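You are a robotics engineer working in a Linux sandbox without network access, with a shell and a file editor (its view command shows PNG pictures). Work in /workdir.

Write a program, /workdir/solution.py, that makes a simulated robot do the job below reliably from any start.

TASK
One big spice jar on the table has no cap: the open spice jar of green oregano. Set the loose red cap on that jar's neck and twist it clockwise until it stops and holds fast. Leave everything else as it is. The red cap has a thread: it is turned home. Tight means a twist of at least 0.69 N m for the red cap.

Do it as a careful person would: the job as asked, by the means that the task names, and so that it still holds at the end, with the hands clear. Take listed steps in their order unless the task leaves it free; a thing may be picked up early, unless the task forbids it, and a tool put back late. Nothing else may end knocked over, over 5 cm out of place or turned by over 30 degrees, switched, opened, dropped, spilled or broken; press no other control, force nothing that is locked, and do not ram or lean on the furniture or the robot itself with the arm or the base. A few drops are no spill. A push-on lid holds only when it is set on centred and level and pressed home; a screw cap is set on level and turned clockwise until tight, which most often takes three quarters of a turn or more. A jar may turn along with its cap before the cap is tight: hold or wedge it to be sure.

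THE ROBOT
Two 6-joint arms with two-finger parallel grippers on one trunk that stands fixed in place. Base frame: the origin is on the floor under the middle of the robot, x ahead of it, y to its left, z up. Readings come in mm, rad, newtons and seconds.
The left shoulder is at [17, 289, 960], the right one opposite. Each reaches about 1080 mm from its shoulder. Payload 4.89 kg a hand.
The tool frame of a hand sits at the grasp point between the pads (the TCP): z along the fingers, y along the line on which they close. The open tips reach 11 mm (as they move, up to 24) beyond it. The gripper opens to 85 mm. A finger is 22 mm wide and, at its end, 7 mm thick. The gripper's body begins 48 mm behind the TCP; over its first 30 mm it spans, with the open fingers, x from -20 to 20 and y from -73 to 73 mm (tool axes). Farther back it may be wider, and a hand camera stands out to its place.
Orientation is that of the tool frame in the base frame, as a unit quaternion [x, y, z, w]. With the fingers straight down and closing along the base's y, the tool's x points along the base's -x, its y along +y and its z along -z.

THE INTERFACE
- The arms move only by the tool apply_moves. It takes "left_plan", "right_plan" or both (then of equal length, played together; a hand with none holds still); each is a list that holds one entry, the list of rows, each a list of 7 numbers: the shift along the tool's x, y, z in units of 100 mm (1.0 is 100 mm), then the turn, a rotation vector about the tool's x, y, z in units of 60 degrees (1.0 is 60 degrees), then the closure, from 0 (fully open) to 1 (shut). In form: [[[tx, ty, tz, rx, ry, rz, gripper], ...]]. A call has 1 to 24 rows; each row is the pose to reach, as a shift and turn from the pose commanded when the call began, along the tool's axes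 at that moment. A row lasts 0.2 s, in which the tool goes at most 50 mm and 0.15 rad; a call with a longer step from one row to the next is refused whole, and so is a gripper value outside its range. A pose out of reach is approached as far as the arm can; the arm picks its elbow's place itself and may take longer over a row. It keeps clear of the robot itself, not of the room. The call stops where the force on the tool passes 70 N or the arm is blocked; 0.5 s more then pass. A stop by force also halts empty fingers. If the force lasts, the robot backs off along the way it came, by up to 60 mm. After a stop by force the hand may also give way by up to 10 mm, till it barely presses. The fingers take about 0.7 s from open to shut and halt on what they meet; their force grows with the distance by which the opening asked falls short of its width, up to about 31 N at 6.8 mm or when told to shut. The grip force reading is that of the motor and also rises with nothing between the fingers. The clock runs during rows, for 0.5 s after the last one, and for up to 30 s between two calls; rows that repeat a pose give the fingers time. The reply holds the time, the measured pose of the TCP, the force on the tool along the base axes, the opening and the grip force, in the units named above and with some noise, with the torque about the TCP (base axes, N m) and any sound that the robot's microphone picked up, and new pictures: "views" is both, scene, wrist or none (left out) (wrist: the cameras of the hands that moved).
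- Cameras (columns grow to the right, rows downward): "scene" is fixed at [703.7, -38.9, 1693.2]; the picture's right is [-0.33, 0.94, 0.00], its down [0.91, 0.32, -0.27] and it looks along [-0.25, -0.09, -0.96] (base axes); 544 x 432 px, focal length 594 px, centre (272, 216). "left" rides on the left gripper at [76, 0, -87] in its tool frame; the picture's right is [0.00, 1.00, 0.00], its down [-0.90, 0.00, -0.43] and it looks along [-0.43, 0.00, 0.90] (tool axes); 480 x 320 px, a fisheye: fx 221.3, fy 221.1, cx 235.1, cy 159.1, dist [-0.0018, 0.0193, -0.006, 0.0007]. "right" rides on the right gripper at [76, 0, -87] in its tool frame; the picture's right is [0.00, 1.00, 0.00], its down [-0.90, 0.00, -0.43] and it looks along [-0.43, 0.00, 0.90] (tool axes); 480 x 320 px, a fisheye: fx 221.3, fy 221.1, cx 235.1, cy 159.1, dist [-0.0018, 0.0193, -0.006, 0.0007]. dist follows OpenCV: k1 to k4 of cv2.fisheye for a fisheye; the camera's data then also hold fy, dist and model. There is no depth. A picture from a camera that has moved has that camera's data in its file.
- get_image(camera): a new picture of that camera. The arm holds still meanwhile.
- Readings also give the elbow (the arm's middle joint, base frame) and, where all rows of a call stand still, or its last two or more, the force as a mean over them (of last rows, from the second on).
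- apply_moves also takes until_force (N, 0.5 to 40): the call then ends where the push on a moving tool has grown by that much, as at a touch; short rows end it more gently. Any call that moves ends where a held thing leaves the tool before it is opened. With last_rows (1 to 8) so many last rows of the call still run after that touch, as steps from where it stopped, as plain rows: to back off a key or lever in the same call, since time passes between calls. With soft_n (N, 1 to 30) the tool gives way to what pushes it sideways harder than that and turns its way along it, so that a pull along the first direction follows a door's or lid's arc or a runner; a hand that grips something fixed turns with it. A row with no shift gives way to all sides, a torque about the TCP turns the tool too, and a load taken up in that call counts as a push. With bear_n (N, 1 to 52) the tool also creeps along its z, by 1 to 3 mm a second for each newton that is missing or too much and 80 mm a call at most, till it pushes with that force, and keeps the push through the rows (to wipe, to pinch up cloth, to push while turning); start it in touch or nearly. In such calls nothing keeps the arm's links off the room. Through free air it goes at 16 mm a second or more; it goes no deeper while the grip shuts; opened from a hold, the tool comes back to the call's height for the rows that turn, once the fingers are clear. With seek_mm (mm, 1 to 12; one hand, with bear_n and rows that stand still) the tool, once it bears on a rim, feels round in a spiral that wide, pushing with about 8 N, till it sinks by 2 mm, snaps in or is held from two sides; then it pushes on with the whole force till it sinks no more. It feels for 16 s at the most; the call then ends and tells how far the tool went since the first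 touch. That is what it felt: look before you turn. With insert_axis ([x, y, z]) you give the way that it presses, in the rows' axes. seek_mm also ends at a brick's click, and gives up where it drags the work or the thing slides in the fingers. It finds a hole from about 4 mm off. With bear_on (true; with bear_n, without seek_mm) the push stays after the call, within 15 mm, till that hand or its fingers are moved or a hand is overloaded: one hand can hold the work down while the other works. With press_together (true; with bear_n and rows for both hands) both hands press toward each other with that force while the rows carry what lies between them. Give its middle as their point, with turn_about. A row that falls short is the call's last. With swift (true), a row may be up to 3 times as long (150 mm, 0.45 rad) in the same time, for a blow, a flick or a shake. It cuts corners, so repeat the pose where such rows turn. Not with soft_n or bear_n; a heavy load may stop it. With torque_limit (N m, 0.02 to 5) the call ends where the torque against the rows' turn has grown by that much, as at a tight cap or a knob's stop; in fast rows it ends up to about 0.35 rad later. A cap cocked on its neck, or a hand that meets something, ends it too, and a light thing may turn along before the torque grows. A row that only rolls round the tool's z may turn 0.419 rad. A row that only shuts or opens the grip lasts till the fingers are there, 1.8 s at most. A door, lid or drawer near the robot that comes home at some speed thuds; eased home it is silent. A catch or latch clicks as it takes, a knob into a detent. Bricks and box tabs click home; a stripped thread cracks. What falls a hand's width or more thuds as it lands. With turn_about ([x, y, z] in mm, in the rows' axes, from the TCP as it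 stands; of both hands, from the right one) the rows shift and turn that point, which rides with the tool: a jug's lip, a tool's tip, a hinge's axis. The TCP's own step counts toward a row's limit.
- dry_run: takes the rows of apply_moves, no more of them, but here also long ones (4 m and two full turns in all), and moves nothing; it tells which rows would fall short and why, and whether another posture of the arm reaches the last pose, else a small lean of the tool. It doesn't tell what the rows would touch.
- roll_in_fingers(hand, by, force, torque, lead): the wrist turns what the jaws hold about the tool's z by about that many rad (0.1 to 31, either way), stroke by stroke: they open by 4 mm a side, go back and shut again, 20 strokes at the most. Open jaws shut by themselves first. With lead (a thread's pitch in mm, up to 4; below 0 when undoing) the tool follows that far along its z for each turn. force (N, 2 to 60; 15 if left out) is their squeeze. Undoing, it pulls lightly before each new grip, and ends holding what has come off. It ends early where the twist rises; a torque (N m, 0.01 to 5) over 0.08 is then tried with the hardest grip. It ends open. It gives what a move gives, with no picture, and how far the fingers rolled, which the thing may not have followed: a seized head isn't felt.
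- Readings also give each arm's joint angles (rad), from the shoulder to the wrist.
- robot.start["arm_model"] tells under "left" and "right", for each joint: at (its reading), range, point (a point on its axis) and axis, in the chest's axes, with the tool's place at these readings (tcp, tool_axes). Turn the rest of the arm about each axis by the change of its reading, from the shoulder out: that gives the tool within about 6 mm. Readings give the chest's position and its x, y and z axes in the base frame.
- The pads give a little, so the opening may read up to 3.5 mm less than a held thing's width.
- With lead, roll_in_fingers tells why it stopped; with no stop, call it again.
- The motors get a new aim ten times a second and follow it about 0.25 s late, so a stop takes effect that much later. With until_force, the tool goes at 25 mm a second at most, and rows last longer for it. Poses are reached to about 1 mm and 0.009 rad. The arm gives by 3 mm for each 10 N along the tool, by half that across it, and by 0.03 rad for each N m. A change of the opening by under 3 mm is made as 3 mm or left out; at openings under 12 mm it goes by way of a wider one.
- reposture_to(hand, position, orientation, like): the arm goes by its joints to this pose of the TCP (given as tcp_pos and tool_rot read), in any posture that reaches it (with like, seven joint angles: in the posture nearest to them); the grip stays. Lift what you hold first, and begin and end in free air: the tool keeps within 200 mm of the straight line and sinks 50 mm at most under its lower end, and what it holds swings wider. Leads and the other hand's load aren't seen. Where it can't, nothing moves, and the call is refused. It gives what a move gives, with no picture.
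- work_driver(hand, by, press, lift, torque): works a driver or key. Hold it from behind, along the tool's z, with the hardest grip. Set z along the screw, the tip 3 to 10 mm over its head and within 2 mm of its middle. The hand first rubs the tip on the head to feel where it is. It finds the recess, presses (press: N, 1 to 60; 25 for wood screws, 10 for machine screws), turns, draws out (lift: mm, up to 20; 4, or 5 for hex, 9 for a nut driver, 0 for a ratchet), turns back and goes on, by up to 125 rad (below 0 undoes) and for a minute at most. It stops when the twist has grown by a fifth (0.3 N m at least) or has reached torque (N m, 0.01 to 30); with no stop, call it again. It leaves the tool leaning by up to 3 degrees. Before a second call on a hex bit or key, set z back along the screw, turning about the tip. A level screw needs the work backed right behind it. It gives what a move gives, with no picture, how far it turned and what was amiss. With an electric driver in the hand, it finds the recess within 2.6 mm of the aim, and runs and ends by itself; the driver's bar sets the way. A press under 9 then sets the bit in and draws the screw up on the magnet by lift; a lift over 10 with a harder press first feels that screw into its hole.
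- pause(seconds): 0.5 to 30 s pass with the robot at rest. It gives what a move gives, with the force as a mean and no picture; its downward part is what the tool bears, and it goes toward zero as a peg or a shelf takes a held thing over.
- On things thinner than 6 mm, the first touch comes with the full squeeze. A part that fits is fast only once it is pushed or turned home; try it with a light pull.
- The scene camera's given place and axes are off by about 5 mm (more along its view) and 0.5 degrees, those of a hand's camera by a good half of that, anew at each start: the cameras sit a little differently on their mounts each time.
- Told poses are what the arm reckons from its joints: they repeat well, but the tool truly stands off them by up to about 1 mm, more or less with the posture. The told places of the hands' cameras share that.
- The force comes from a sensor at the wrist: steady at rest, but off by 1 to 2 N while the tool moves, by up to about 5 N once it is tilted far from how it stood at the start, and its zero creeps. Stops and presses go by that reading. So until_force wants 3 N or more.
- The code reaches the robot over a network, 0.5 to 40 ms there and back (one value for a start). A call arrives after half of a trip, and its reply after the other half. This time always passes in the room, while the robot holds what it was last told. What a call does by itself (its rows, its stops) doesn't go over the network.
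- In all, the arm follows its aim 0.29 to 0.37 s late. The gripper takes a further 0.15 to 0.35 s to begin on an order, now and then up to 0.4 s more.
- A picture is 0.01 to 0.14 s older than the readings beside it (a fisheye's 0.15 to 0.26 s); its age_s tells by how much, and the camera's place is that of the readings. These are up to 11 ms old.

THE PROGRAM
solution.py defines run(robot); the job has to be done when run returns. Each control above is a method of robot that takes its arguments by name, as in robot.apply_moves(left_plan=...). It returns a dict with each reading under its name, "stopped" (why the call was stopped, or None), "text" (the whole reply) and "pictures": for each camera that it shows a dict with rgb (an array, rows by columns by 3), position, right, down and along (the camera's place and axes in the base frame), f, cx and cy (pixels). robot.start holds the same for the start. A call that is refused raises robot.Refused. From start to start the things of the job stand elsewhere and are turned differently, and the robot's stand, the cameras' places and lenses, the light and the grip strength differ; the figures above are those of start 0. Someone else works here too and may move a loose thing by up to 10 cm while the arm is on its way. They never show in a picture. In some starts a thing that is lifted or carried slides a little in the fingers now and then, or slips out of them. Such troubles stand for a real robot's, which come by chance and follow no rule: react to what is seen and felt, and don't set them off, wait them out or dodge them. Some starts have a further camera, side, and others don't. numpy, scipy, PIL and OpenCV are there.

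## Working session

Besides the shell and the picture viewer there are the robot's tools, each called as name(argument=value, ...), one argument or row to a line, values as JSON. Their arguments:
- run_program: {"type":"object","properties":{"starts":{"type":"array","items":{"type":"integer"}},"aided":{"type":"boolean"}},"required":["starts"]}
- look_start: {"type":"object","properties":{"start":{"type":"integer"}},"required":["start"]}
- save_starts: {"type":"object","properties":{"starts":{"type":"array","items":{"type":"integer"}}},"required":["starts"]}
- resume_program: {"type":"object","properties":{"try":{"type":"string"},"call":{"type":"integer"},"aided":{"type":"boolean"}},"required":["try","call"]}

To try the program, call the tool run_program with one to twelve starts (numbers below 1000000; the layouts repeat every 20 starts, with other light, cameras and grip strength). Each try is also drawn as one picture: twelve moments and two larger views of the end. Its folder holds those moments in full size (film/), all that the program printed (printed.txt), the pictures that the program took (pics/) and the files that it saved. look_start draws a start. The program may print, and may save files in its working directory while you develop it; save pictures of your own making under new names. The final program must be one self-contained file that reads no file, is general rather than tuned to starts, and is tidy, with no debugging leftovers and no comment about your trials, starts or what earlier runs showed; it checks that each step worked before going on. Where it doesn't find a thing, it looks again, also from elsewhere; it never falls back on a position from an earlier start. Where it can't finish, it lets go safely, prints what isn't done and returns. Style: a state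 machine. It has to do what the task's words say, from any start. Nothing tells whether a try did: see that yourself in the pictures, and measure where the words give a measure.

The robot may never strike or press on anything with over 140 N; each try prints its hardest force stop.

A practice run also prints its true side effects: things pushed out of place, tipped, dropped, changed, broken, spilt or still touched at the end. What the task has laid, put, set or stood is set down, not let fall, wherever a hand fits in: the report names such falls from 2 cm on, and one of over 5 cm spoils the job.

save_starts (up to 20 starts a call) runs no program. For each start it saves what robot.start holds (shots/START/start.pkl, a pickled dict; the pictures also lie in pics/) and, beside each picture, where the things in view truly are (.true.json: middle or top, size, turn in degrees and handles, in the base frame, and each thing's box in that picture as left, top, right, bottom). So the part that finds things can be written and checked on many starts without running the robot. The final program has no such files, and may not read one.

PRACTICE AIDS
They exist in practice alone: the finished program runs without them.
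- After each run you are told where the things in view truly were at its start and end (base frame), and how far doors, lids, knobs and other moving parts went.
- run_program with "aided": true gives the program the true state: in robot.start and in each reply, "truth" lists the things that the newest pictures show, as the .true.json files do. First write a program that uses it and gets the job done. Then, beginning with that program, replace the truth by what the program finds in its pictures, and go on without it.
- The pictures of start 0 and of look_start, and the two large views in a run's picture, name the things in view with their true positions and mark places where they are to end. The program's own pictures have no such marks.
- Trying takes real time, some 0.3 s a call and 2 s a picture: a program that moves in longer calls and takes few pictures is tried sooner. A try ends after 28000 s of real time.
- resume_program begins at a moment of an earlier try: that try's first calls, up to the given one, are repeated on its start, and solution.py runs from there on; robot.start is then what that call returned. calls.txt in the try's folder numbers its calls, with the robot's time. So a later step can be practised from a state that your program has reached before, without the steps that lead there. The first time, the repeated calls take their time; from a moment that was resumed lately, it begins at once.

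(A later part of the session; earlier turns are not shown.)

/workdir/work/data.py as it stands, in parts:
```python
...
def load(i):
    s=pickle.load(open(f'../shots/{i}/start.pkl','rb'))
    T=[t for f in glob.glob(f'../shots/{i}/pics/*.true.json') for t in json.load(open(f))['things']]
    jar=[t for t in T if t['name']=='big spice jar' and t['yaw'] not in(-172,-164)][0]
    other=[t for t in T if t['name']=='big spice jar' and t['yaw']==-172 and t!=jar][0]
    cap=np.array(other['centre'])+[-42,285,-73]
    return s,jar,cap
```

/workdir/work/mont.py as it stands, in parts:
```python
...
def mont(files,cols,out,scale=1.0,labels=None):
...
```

```bash
cd /workdir/work; cat vis.py; cat t2.py; cat data.py; cat cam.py; cat mont.py; ls /workdir/runs
```

```text
import cv2
import numpy as np
from scipy.optimize import least_squares
from scipy.spatial.transform import Rotation

# Sizes of the things, in mm.
CAP_RADIUS = 28.0
CAP_HEIGHT = 19.0
JAR_HALF_WIDTH = 36.0
JAR_HEIGHT = 165.0
HERB_HALF_WIDTH = 33.5
HERB_CORNER_RADIUS = 18.0
HERB_HEIGHT = 97.0

UP = np.array([0.0, 0.0, 1.0])


# ---------------------------------------------------------------- vision

class View:
    """A picture with its camera model and its white-balanced colour fields."""

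    def __init__(self, picture, shift=(0.0, 0.0, 0.0)):
        self.origin = np.asarray(picture["position"], float) + shift
        self.axes = np.array([picture[k] for k in ("right", "down", "along")], float)
        self.focal = np.array([picture["f"], picture.get("fy", picture["f"])])
        self.middle = np.array([picture["cx"], picture["cy"]])
        self.angles = np.linspace(0.0, 1.5, 1500)
        if picture.get("model") == "fisheye":
            self.radii = self.angles * np.polyval([*picture["dist"][::-1], 1.0], self.angles ** 2)
        else:
            self.radii = np.tan(self.angles)
        rgb = white_balanced(picture["rgb"])
        r, g, b = cv2.split(cv2.GaussianBlur(rgb, (0, 0), 0.7))
        self.red = r - g - np.abs(g - b)
        self.redness = np.log(r / g) - np.abs(np.log(g / b))
        self.yellowness = np.log(g / b) - np.log(r / g)
        r, g, b = cv2.split(cv2.GaussianBlur(rgb, (0, 0), 2.5))
        self.oliveness = (np.log(g / b) - 3.0 * np.abs(np.log(r / g) - 0.05)) * (g > 20)

    def project(self, points):
        local = (points - self.origin) @ self.axes.T
        off_axis = np.maximum(np.linalg.norm(local[..., :2], axis=-1), 1e-9)
        radius = np.interp(np.arctan2(off_axis, local[..., 2]), self.angles, self.radii)
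        return self.middle + self.focal * local[..., :2] * (radius / off_axis)[..., None]

    def rays(self, pixels):
        flat = (pixels - self.middle) / self.focal
        radius = np.maximum(np.linalg.norm(flat, axis=-1, keepdims=True), 1e-9)
        angle = np.interp(radius, self.radii, self.angles)
        return np.concatenate([flat / radius * np.sin(angle), np.cos(angle)], -1) @ self.axes


def white_balanced(rgb):
    """Scales the channels so that the commonest nearly grey colour becomes grey."""
    rgb = rgb.astype(np.float32) + 4.0
    r, g, b = cv2.split(np.log(cv2.GaussianBlur(rgb, (0, 0), 1.0)))
    brightness = rgb.max(axis=2)
    weight = brightness * (brightness < 250) * np.exp(-((r - g) ** 2 + (g - b) ** 2) / 0.1)
    bins = np.linspace(-0.505, 0.505, 102)
    counts = np.histogram2d((r - g).ravel(), (g - b).ravel(), [bins, bins], weights=weight.ravel())[0]
    i, j = np.unravel_index(cv2.GaussianBlur(counts, (0, 0), 2.0).argmax(), counts.shape)
    return rgb * np.exp([-bins[i] - 0.005, 0.0, bins[j] + 0.005]).astype(np.float32)


def sample(field, pixels):
    return cv2.remap(field, pixels.astype(np.float32), None, cv2.INTER_LINEAR)


def fit_outline(view, shape, guess, spread, passes):
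    """Fits the silhouette of a convex shape to the steepest falls of a colour field.

    shape maps parameters to points in space; guess and spread are their prior. Each pass names
    a field and how many pixels to search. Returns the parameters and the share of the outline found.
    """
    guess, spread = np.asarray(guess, float), np.asarray(spread, float)
    params = guess
    for field, reach in passes:
        pixels = view.project(shape(params))
        hull = cv2.convexHull(pixels.astype(np.float32), returnPoints=False).ravel()
        outline = pixels[hull]
        normals = (np.roll(outline, -1, 0) - np.roll(outline, 1, 0))[:, ::-1] * [1, -1]
        normals /= np.maximum(np.linalg.norm(normals, axis=1, keepdims=True), 1e-9)
        normals *= np.sign(np.sum(normals * (outline - outline.mean(0))))
        steps = np.arange(-reach - 1.0, reach + 1.01, 0.25)
        profile = sample(field, outline[:, None] + steps[:, None] * normals[:, None])
        fall = profile[:, :-8] - profile[:, 8:]
        best, strength = fall.argmax(axis=1), fall.max(axis=1)
        found = (strength > max(0.3 * np.median(strength), 1e-3)) & (best > 0) & (best < fall.shape[1] - 1)
        if found.sum() < 10:
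            return params, 0.0
        edges = outline + steps[4 + best, None] * normals

        def misfit(p):
            gaps = np.sum((view.project(shape(p)[hull]) - edges) * normals, axis=1)
            return np.concatenate([gaps[found], 0.5 * (p - guess) / spread])

        result = least_squares(misfit, params, loss="soft_l1", f_scale=0.15 * reach, x_scale=spread)
        params = result.x
    return params, np.sum(np.abs(result.fun[:found.sum()]) < 1.2) / len(hull)


def cap_points(centre, rotation=Rotation.identity()):
    angle = np.linspace(0, 2 * np.pi, 60, endpoint=False)
    rim = CAP_RADIUS * np.column_stack([np.cos(angle), np.sin(angle), 0 * angle])
    return centre + rotation.apply(np.vstack([rim + UP * CAP_HEIGHT / 2, rim - UP * CAP_HEIGHT / 2]))


def cap_passes(view, reach):
    return [(view.redness, reach), (view.redness, 3), (view.red, 2), (view.red, 2)]


def find_caps(view):
    """The centres of the level red caps in a view; their distance follows from their size."""
    mask = cv2.morphologyEx(np.uint8(view.redness > 0.5), cv2.MORPH_OPEN, np.ones((3, 3)))
    caps = []
    for contour in cv2.findContours(mask, cv2.RETR_EXTERNAL, cv2.CHAIN_APPROX_NONE)[0]:
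        if cv2.contourArea(contour) < 120:
            continue
        rays = view.rays(contour[:, 0].astype(float))
        ray = rays.mean(0) / np.linalg.norm(rays.mean(0))
        seen_area = np.pi * np.mean(np.sum((rays - ray) ** 2, axis=1))
        true_area = CAP_RADIUS * (np.pi * CAP_RADIUS * abs(ray[2]) + 2 * CAP_HEIGHT * np.hypot(*ray[:2]))
        guess = view.origin + ray * np.sqrt(true_area / seen_area)
        centre, share = fit_outline(view, cap_points, guess, [100] * 3, cap_passes(view, 5))
        if share > 0.75:
            caps.append(centre)
    return caps


def find_herb(views, height):
    """Places at this height that look olive green in the views, the likeliest first."""
    x, y = np.meshgrid(np.arange(400, 1000, 5.0), np.arange(-600, 600, 5.0))
    plane = np.dstack([x, y, np.full_like(x, height)])
    score = 0.0
    for view in views:
        olive = np.clip(sample(view.oliveness, view.project(plane)), 0.0, 0.6)
        score = score + cv2.GaussianBlur(olive, (0, 0), 2.5) - cv2.GaussianBlur(olive, (0, 0), 10)
    peaks = (score == cv2.dilate(score, np.ones((15, 15)))) & (score > 0.06)
    return list(plane[peaks][np.argsort(-score[peaks])]), np.sort(score[peaks])[::-1]


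def herb_points(x, y, z, yaw, half_width):
    angle = np.linspace(0, 2 * np.pi, 96, endpoint=False)
    unit = np.column_stack([np.cos(angle), np.sin(angle), 0 * angle])
    radius = half_width / np.sum(np.abs(unit) ** HERB_POWER, axis=1) ** (1 / HERB_POWER)
    return [x, y, z] + Rotation.from_euler("z", yaw).apply(unit * radius[:, None])

HERB_POWER=4.0

def measure_herb(view, near):
    """The centre and yaw of the square top of the oregano, seen from straight above, or None."""
    def shape(p):
        return herb_points(p[0], p[1], near[2], p[2], p[3])

    passes = [(view.yellowness, reach) for reach in (10, 6, 3, 3)]
    fits = [fit_outline(view, shape, [*near[:2], yaw, HERB_HALF_WIDTH], [20, 20, 1, 3], passes)
            for yaw in (-np.pi / 8, np.pi / 8)]
    (x, y, yaw, half_width), share = max(fits, key=lambda fit: fit[1])
    return np.array([x, y, near[2]]), yaw, half_width, share
from vis import *; import pickle,glob
np.set_printoptions(precision=1,suppress=True)
for f in sorted(glob.glob('../runs/010*/log.pkl')):
    for e in pickle.load(open(f,'rb')):
        v=View(e['pic'])
        j=max([t for t in e['truth'] if t['name']=='big spice jar'],key=lambda t:t['centre'][1])
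        c=[t for t in e['truth'] if t['name']=='red cap' and t['centre'][1]>j['centre'][1]-100]
        if e['tag']=='jar':
            p,yaw,hw,sh=measure_herb(v,np.array([*j['centre'][:2],857])+[4,-3,0])
            print(f[12:20],'jar',p[:2]-j['centre'][:2],round((np.degrees(yaw)-j['yaw']+45)%90-45,1),round(hw,1),round(sh,2),'off',v.origin[:2]-j['centre'][:2])
        elif c and e['cam']=='left':
            print(f[12:20],e['tag'],[x-c[0]['centre'] for x in find_caps(v) if np.linalg.norm(x-c[0]['centre'])<50])
import pickle,json,glob,numpy as np
def load(i):
    s=pickle.load(open(f'../shots/{i}/start.pkl','rb'))
    T=[t for f in glob.glob(f'../shots/{i}/pics/*.true.json') for t in json.load(open(f))['things']]
    jar=[t for t in T if t['name']=='big spice jar' and t['yaw'] not in(-172,-164)][0]
    other=[t for t in T if t['name']=='big spice jar' and t['yaw']==-172 and t!=jar][0]
    cap=np.array(other['centre'])+[-42,285,-73]
    return s,jar,cap
import numpy as np,cv2
def project(p,P):
    d=np.asarray(P,float)-p['position']
    x,y,z=d@p['right'],d@p['down'],d@p['along']
    if p.get('model')=='fisheye':
        r=np.hypot(x,y); t=np.arctan2(r,z); k=p['dist']
        s=t*(1+t**2*(k[0]+t**2*(k[1]+t**2*(k[2]+t**2*k[3]))))/np.maximum(r,1e-9)
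    else: s=1/z
    return np.stack([p['cx']+p['f']*x*s,p['cy']+p.get('fy',p['f'])*y*s],-1)
def ortho(p,origin,eu,ev,us,vs):
    U,V=np.meshgrid(us,vs)
    uv=project(p,np.asarray(origin)+U[...,None]*np.asarray(eu)+V[...,None]*np.asarray(ev)).astype(np.float32)
    return cv2.remap(p['rgb'],uv[...,0],uv[...,1],cv2.INTER_CUBIC)
import cv2,numpy as np,sys
def mont(files,cols,out,scale=1.0,labels=None):
    ims=[cv2.imread(f) if isinstance(f,str) else f for f in files]
    ims=[cv2.resize(i,None,fx=scale,fy=scale,interpolation=cv2.INTER_CUBIC if scale>1 else cv2.INTER_AREA) for i in ims]
    h=max(i.shape[0] for i in ims);w=max(i.shape[1] for i in ims)
    rows=(len(ims)+cols-1)//cols
    M=np.zeros((rows*h,cols*w,3),np.uint8)
    for k,i in enumerate(ims):
        r,c=divmod(k,cols);M[r*h:r*h+i.shape[0],c*w:c*w+i.shape[1]]=i
        if labels: cv2.putText(M,str(labels[k]),(c*w+4,r*h+18),0,0.6,(0,255,255),2)
    cv2.imwrite(out,M)
002_start3
003_start3
004_start3
005_start14
006_start3
007_start0
007_start1
007_start2
007_start4
007_start5
007_start6
007_start8
007_start9
010_start19
010_start51
010_start7
```

```bash
cd /workdir/work; python -c "
import pickle,cv2,glob,numpy as np
from mont import mont
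ims=[];lab=[]
for f in sorted(glob.glob('../runs/010*/log.pkl'))[:2]:
    for e in pickle.load(open(f,'rb')):
        ims.append(e['pic']['rgb'][...,::-1].copy());lab.append(f[12:19]+' '+e['tag'])
mont(ims,4,'a.png',1.0,lab)
"; cat ../runs/010_start7/notes.txt | cut -c1-260 | head -60
```

```text
start 0.0 jar ([678.0, -34.0, 842.0], 108.0) cap None [ 534.3  279.9 1150.5] 85.1 0.0 Fz 0.0 T 0.0 0.0 q6 0.012  []
jar 9.4 jar ([678.0, -34.0, 842.0], 108.0) cap ([700.0, 100.0, 769.0], 0, -180.0) [677.9  48.9 992.8] 85.1 0.1 Fz 0.2 T 0.01 -0.14 q6 1.93  []
jar 12.6 jar ([678.0, -34.0, 842.0], 108.0) cap ([700.0, 100.0, 769.0], 0, -180.0) [679.   -3.  992.8] 85.1 0.0 Fz 0.1 T 0.0 -0.14 q6 3.063  []
cap 13.4 jar ([678.0, -34.0, 842.0], 108.0) cap ([700.0, 100.0, 769.0], 0, -180.0) [679.9  -1.9 992.9] 85.1 0.1 Fz 0.5 T 0.01 -0.16 q6 3.061  []
pre 14.8 jar ([678.0, -34.0, 842.0], 108.0) cap ([700.0, 100.0, 769.0], 0, -180.0) [680.1  -1.  992.8] 72.3 0.2 Fz 0.2 T 0.02 -0.12 q6 3.061  []
table 22.0 jar ([678.0, -34.0, 842.0], 108.0) cap ([700.0, 100.0, 769.0], 0, -180.0) [684.7  12.8 982.8] 72.3 0.1 Fz 0.4 T -0.01 -0.13 q6 3.063  []
grip 24.3 jar ([678.0, -34.0, 842.0], 108.0) cap ([700.0, 100.0, 769.0], 0, -180.0) [685.3  13.8 982.8] 0.0 30.3 Fz -0.2 T 0.0 -0.12 q6 3.058  []
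lift 25.1 jar ([678.0, -34.0, 842.0], 108.0) cap ([700.0, 100.0, 769.0], 0, -180.0) [685.4  14.8 983.9] 0.0 30.5 Fz -0.4 T -0.02 -0.12 q6 3.056  []
held 33.2 jar ([679.0, -35.0, 843.0], 107.0) cap ([700.0, 100.0, 769.0], 0, -180.0) [685.7  14.3 983.3] 0.0 31.0 Fz 0.5 T -0.02 -0.15 q6 3.056  []
both 34.0 jar ([679.0, -35.0, 843.0], 108.0) cap ([700.0, 100.0, 769.0], 0, -180.0) [685.6  14.6 983.2] 0.0 30.8 Fz 0.3 T 0.0 -0.13 q6 3.061  []
over 34.9 jar ([679.0, -35.0, 843.0], 108.0) cap ([700.0, 100.0, 769.0], 0, -180.0) [ 6.8340e+02 -3.0000e-01  1.0056e+03] 0.0 30.6 Fz 0.3 T -0.01 -0.1 q6 3.065  []
touch 60.6 jar ([679.0, -35.0, 843.0], 107.0) cap ([700.0, 100.0, 769.0], 0, -180.0) [ 673.5  -88.7 1117.5] 0.0 30.6 Fz -0.1 T -0.01 -0.11 q6 3.058  []
start 64.2 jar ([679.0, -35.0, 843.0], 107.0) cap ([700.0, 100.0, 769.0], 0, -180.0) [ 611.4  -31.9 1081.6] 0.0 30.6 Fz 0.8 T 0.01 -0.08 q6 2.046  []
pull 65.8 jar ([679.0, -35.0, 843.0], 107.0) cap ([700.0, 100.0, 769.0], 0, -180.0) [ 612.3  -31.8 1085.3] 0.0 30.6 Fz -0.2 T 0.0 -0.05 q6 2.044  []
on 70.8 jar ([679.0, -35.0, 843.0], 107.0) cap ([700.0, 100.0, 769.0], 0, -180.0) [678.4 -35.2 984.1] 76.8 0.1 Fz 0.4 T 0.0 -0.06 q6 2.374  []
regrip 73.2 jar ([679.0, -35.0, 843.0], 107.0) cap ([700.0, 100.0, 769.0], 0, -180.0) [679.4 -35.1 951.7] 0.0 27.4 Fz 0.3 T 0.0 -0.05 q6 2.375  []
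turn 78.6 jar ([679.0, -35.0, 843.0], 107.0) cap ([700.0, 100.0, 769.0], 0, -180.0) [679.6 -35.2 951.2] 0.0 27.4 Fz 0.5 T 0.0 -0.1 q6 1.173  []
turn 84.0 jar ([679.0, -35.0, 843.0], 107.0) cap ([700.0, 100.0, 769.0], 0, -180.0) [678.9 -35.3 950.5] 0.0 27.3 Fz 0.2 T 0.0 -0.05 q6 -0.021  []
turn 89.4 jar ([679.0, -35.0, 843.0], 107.0) cap ([700.0, 100.0, 769.0], 0, -180.0) [679.2 -35.  949.4] 0.0 27.0 Fz -0.1 T 0.0 -0.03 q6 -1.223  []
turn 94.8 jar ([679.0, -35.0, 843.0], 107.0) cap ([700.0, 100.0, 769.0], 0, -180.0) [679.1 -35.  948.7] 0.0 27.6 Fz 0.0 T -0.02 -0.04 q6 -2.424  []
turn 98.2 jar ([679.0, -35.0, 843.0], 107.0) cap ([700.0, 100.0, 769.0], 0, -180.0) [678.3 -36.1 948.1] 0.0 27.7 Fz -0.3 T 0.0 -0.12 q6 -3.06  []
step 100.0 jar ([679.0, -35.0, 843.0], 107.0) cap ([700.0, 100.0, 769.0], 0, -180.0) [678.4 -36.1 948.1] 0.0 27.5 Fz 0.0 T 0.0 -0.06 q6 -3.06  []
step 101.1 jar ([679.0, -35.0, 843.0], 107.0) cap ([700.0, 100.0, 769.0], 0, -180.0) [678.3 -37.1 947.9] 0.0 27.3 Fz 0.2 T 0.0 -0.09 q6 -3.058  []
step 103.0 jar ([679.0, -35.0, 843.0], 107.0) cap ([700.0, 100.0, 769.0], 0, -180.0) [677.2 -38.9 948.2] 0.0 27.6 Fz 0.2 T -0.02 -0.06 q6 -3.056  []
step 104.8 jar ([679.0, -35.0, 843.0], 107.0) cap ([700.0, 100.0, 769.0], 0, -180.0) [677.5 -38.6 948.1] 0.0 27.6 Fz 0.0 T 0.0 -0.08 q6 -3.061  []
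step 105.9 jar ([679.0, -35.0, 843.0], 107.0) cap ([700.0, 100.0, 769.0], 0, -180.0) [676.5 -39.6 948.3] 0.0 27.6 Fz 0.9 T 0.01 -0.07 q6 -3.06  []
step 107.7 jar ([679.0, -35.0, 843.0], 107.0) cap ([700.0, 100.0, 769.0], 0, -180.0) [675.5 -41.  948.3] 0.0 27.7 Fz 0.4 T -0.01 -0.06 q6 -3.058  []
step 109.5 jar ([679.0, -35.0, 843.0], 107.0) cap ([700.0, 100.0, 769.0], 0, -180.0) [675.6 -41.  948.4] 0.0 27.3 Fz 0.0 T 0.0 -0.08 q6 -3.058  []
step 110.7 jar ([679.0, -35.0, 843.0], 107.0) cap ([700.0, 100.0, 769.0], 0, -180.0) [675.2 -42.4 948.2] 0.0 27.9 Fz 0.5 T 0.0 -0.07 q6 -3.061  []
step 112.5 jar ([679.0, -35.0, 843.0], 107.0) cap ([700.0, 100.0, 769.0], 0, -180.0) [675.4 -43.4 948.2] 0.0 27.7 Fz 0.3 T 0.0 -0.03 q6 -3.061  []
step 114.3 jar ([679.0, -35.0, 843.0], 107.0) cap ([700.0, 100.0, 769.0], 0, -180.0) [674.1 -43.5 948.1] 0.0 27.1 Fz 0.3 T 0.0 -0.03 q6 -3.06  []
step 115.5 jar ([679.0, -35.0, 843.0], 107.0) cap ([700.0, 100.0, 769.0], 0, -180.0) [674.2 -44.4 948.4] 0.0 26.9 Fz 0.3 T 0.0 -0.05 q6 -3.06  []
step 117.3 jar ([679.0, -35.0, 843.0], 107.0) cap ([700.0, 100.0, 769.0], 0, -180.0) [673.  -45.3 948.3] 0.0 27.2 Fz -0.4 T 0.0 -0.07 q6 -3.063  []
step 119.1 jar ([679.0, -35.0, 843.0], 107.0) cap ([700.0, 100.0, 769.0], 0, -180.0) [673.1 -46.5 948.2] 0.0 27.5 Fz -0.1 T 0.01 -0.06 q6 -3.061  []
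step 120.2 jar ([679.0, -35.0, 843.0], 107.0) cap ([700.0, 100.0, 769.0], 0, -180.0) [673.1 -46.5 948.2] 0.0 27.2 Fz 0.0 T 0.01 -0.1 q6 -3.061  []
step 122.0 jar ([679.0, -35.0, 843.0], 108.0) cap ([700.0, 100.0, 769.0], 0, -180.0) [672.1 -48.1 948.5] 0.0 27.0 Fz 1.6 T -0.01 -0.08 q6 -3.056  []
step 123.0 jar ([679.0, -35.0, 843.0], 108.0) cap ([700.0, 100.0, 769.0], 0, -180.0) [672.  -49.2 948.8] 0.0 26.9 Fz 2.8 T -0.03 -0.11 q6 -3.054  []
step 124.0 jar ([678.0, -35.0, 843.0], 108.0) cap ([700.0, 100.0, 769.0], 0, -180.0) [671.3 -49.4 949.1] 0.0 27.1 Fz 3.6 T -0.03 -0.03 q6 -3.061  []
step 125.0 jar ([678.0, -35.0, 843.0], 108.0) cap ([700.0, 100.0, 769.0], 0, -180.0) [671.3 -49.4 949.1] 0.0 27.7 Fz 3.6 T -0.03 -0.02 q6 -3.061  []
step 126.0 jar ([678.0, -35.0, 843.0], 108.0) cap ([700.0, 100.0, 769.0], 0, -180.0) [670.6 -51.2 949.5] 0.0 27.0 Fz 3.7 T -0.02 -0.03 q6 -3.06  []
step 127.0 jar ([678.0, -35.0, 843.0], 108.0) cap ([700.0, 100.0, 769.0], 0, -180.0) [669.9 -52.  949.6] 0.0 27.6 Fz 4.8 T 0.0 -0.04 q6 -3.063  []
step 128.0 jar ([678.0, -35.0, 843.0], 108.0) cap ([700.0, 100.0, 769.0], 0, -180.0) [670.2 -52.5 949.6] 0.0 27.4 Fz 5.3 T -0.01 -0.1 q6 -3.063  []
step 129.0 jar ([678.0, -35.0, 843.0], 108.0) cap ([700.0, 100.0, 769.0], 0, -180.0) [669.3 -53.2 949.6] 0.0 27.4 Fz 5.1 T -0.01 -0.08 q6 -3.061  []
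step 130.0 jar ([678.0, -35.0, 843.0], 108.0) cap ([700.0, 100.0, 769.0], 0, -180.0) [669.1 -54.5 949.7] 0.0 27.2 Fz 4.7 T -0.01 -0.06 q6 -3.06  []
step 131.0 jar ([678.0, -35.0, 843.0], 108.0) cap ([700.0, 100.0, 769.0], 0, -180.0) [668.1 -55.6 949.7] 0.0 27.3 Fz 5.2 T 0.0 -0.08 q6 -3.056  []
step 132.0 jar ([678.0, -35.0, 843.0], 107.0) cap ([700.0, 100.0, 769.0], 0, -180.0) [668.1 -55.8 949.7] 0.0 26.7 Fz 5.3 T -0.02 -0.12 q6 -3.056  []
pause 133.5 jar ([678.0, -35.0, 843.0], 107.0) cap ([700.0, 100.0, 769.0], 0, -180.0) [668.1 -55.8 949.7] 0.0 27.5 Fz 5.2 T -0.01 -0.07 q6 -3.056  []
open 136.3 jar ([679.0, -35.0, 843.0], 107.0) cap ([700.0, 100.0, 769.0], 0, -180.0) [668.8 -55.9 949.9] 76.5 0.0 Fz -0.1 T -0.01 -0.12 q6 -3.056  []
regrip 137.7 jar ([679.0, -35.0, 843.0], 108.0) cap ([700.0, 100.0, 769.0], 0, -180.0) [666.9 -56.7 949.8] 0.0 29.5 Fz 3.7 T -0.01 -0.19 q6 -3.063  []
undo 138.7 jar ([679.0, -35.0, 843.0], 108.0) cap ([700.0, 100.0, 769.0], 0, -180.0) [667.4 -56.  949.8] 0.0 30.3 Fz 4.5 T 0.0 -0.1 q6 -3.06  []
undo 139.7 jar ([679.0, -35.0, 843.0], 107.0) cap ([700.0, 100.0, 769.0], 0, -180.0) [667.1 -55.7 949.7] 0.0 30.0 Fz 4.0 T 0.0 -0.12 q6 -3.053  []
undo 140.7 jar ([679.0, -35.0, 843.0], 107.0) cap ([700.0, 100.0, 769.0], 0, -180.0) [667.1 -55.5 949.7] 0.0 29.8 Fz 3.8 T 0.0 -0.15 q6 -3.046  []
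undo 141.7 jar ([679.0, -35.0, 843.0], 108.0) cap ([700.0, 100.0, 769.0], 0, -180.0) [667.2 -55.8 949.7] 0.0 30.3 Fz 4.6 T -0.02 -0.09 q6 -3.035  []
undo 142.7 jar ([679.0, -35.0, 843.0], 108.0) cap ([700.0, 100.0, 769.0], 0, -180.0) [667.2 -55.9 949.7] 0.0 30.0 Fz 4.4 T -0.02 -0.07 q6 -3.025  []
undo 143.7 jar ([679.0, -35.0, 843.0], 108.0) cap ([700.0, 100.0, 769.0], 0, -180.0) [667.2 -55.3 949.6] 0.0 29.9 Fz 4.3 T 0.0 -0.09 q6 -3.014  []
undo 144.7 jar ([679.0, -35.0, 843.0], 108.0) cap ([700.0, 100.0, 769.0], 0, -180.0) [667.7 -55.7 949.7] 0.0 30.0 Fz 4.7 T -0.01 -0.15 q6 -3.007  []
undo 145.7 jar ([679.0, -35.0, 843.0], 108.0) cap ([700.0, 100.0, 769.0], 0, -180.0) [667.5 -55.7 949.6] 0.0 30.2 Fz 4.2 T 0.0 -0.21 q6 -2.995  []
undo 146.7 jar ([679.0, -35.0, 843.0], 108.0) cap ([700.0, 100.0, 769.0], 0, -180.0) [667.4 -55.2 949.6] 0.0 30.0 Fz 4.4 T -0.01 -0.09 q6 -2.988  []
undo 147.7 jar ([679.0, -35.0, 843.0], 108.0) cap ([700.0, 100.0, 769.0], 0, -180.0) [667.4 -55.6 949.6] 0.0 30.2 Fz 4.9 T 0.02 -0.1 q6 -2.971  []
undo 148.7 jar ([679.0, -35.0, 843.0], 108.0) cap ([700.0, 100.0, 769.0], 0, -180.0) [667.4 -55.2 949.6] 0.0 30.0 Fz 4.7 T -0.01 -0.12 q6 -2.965  []
```

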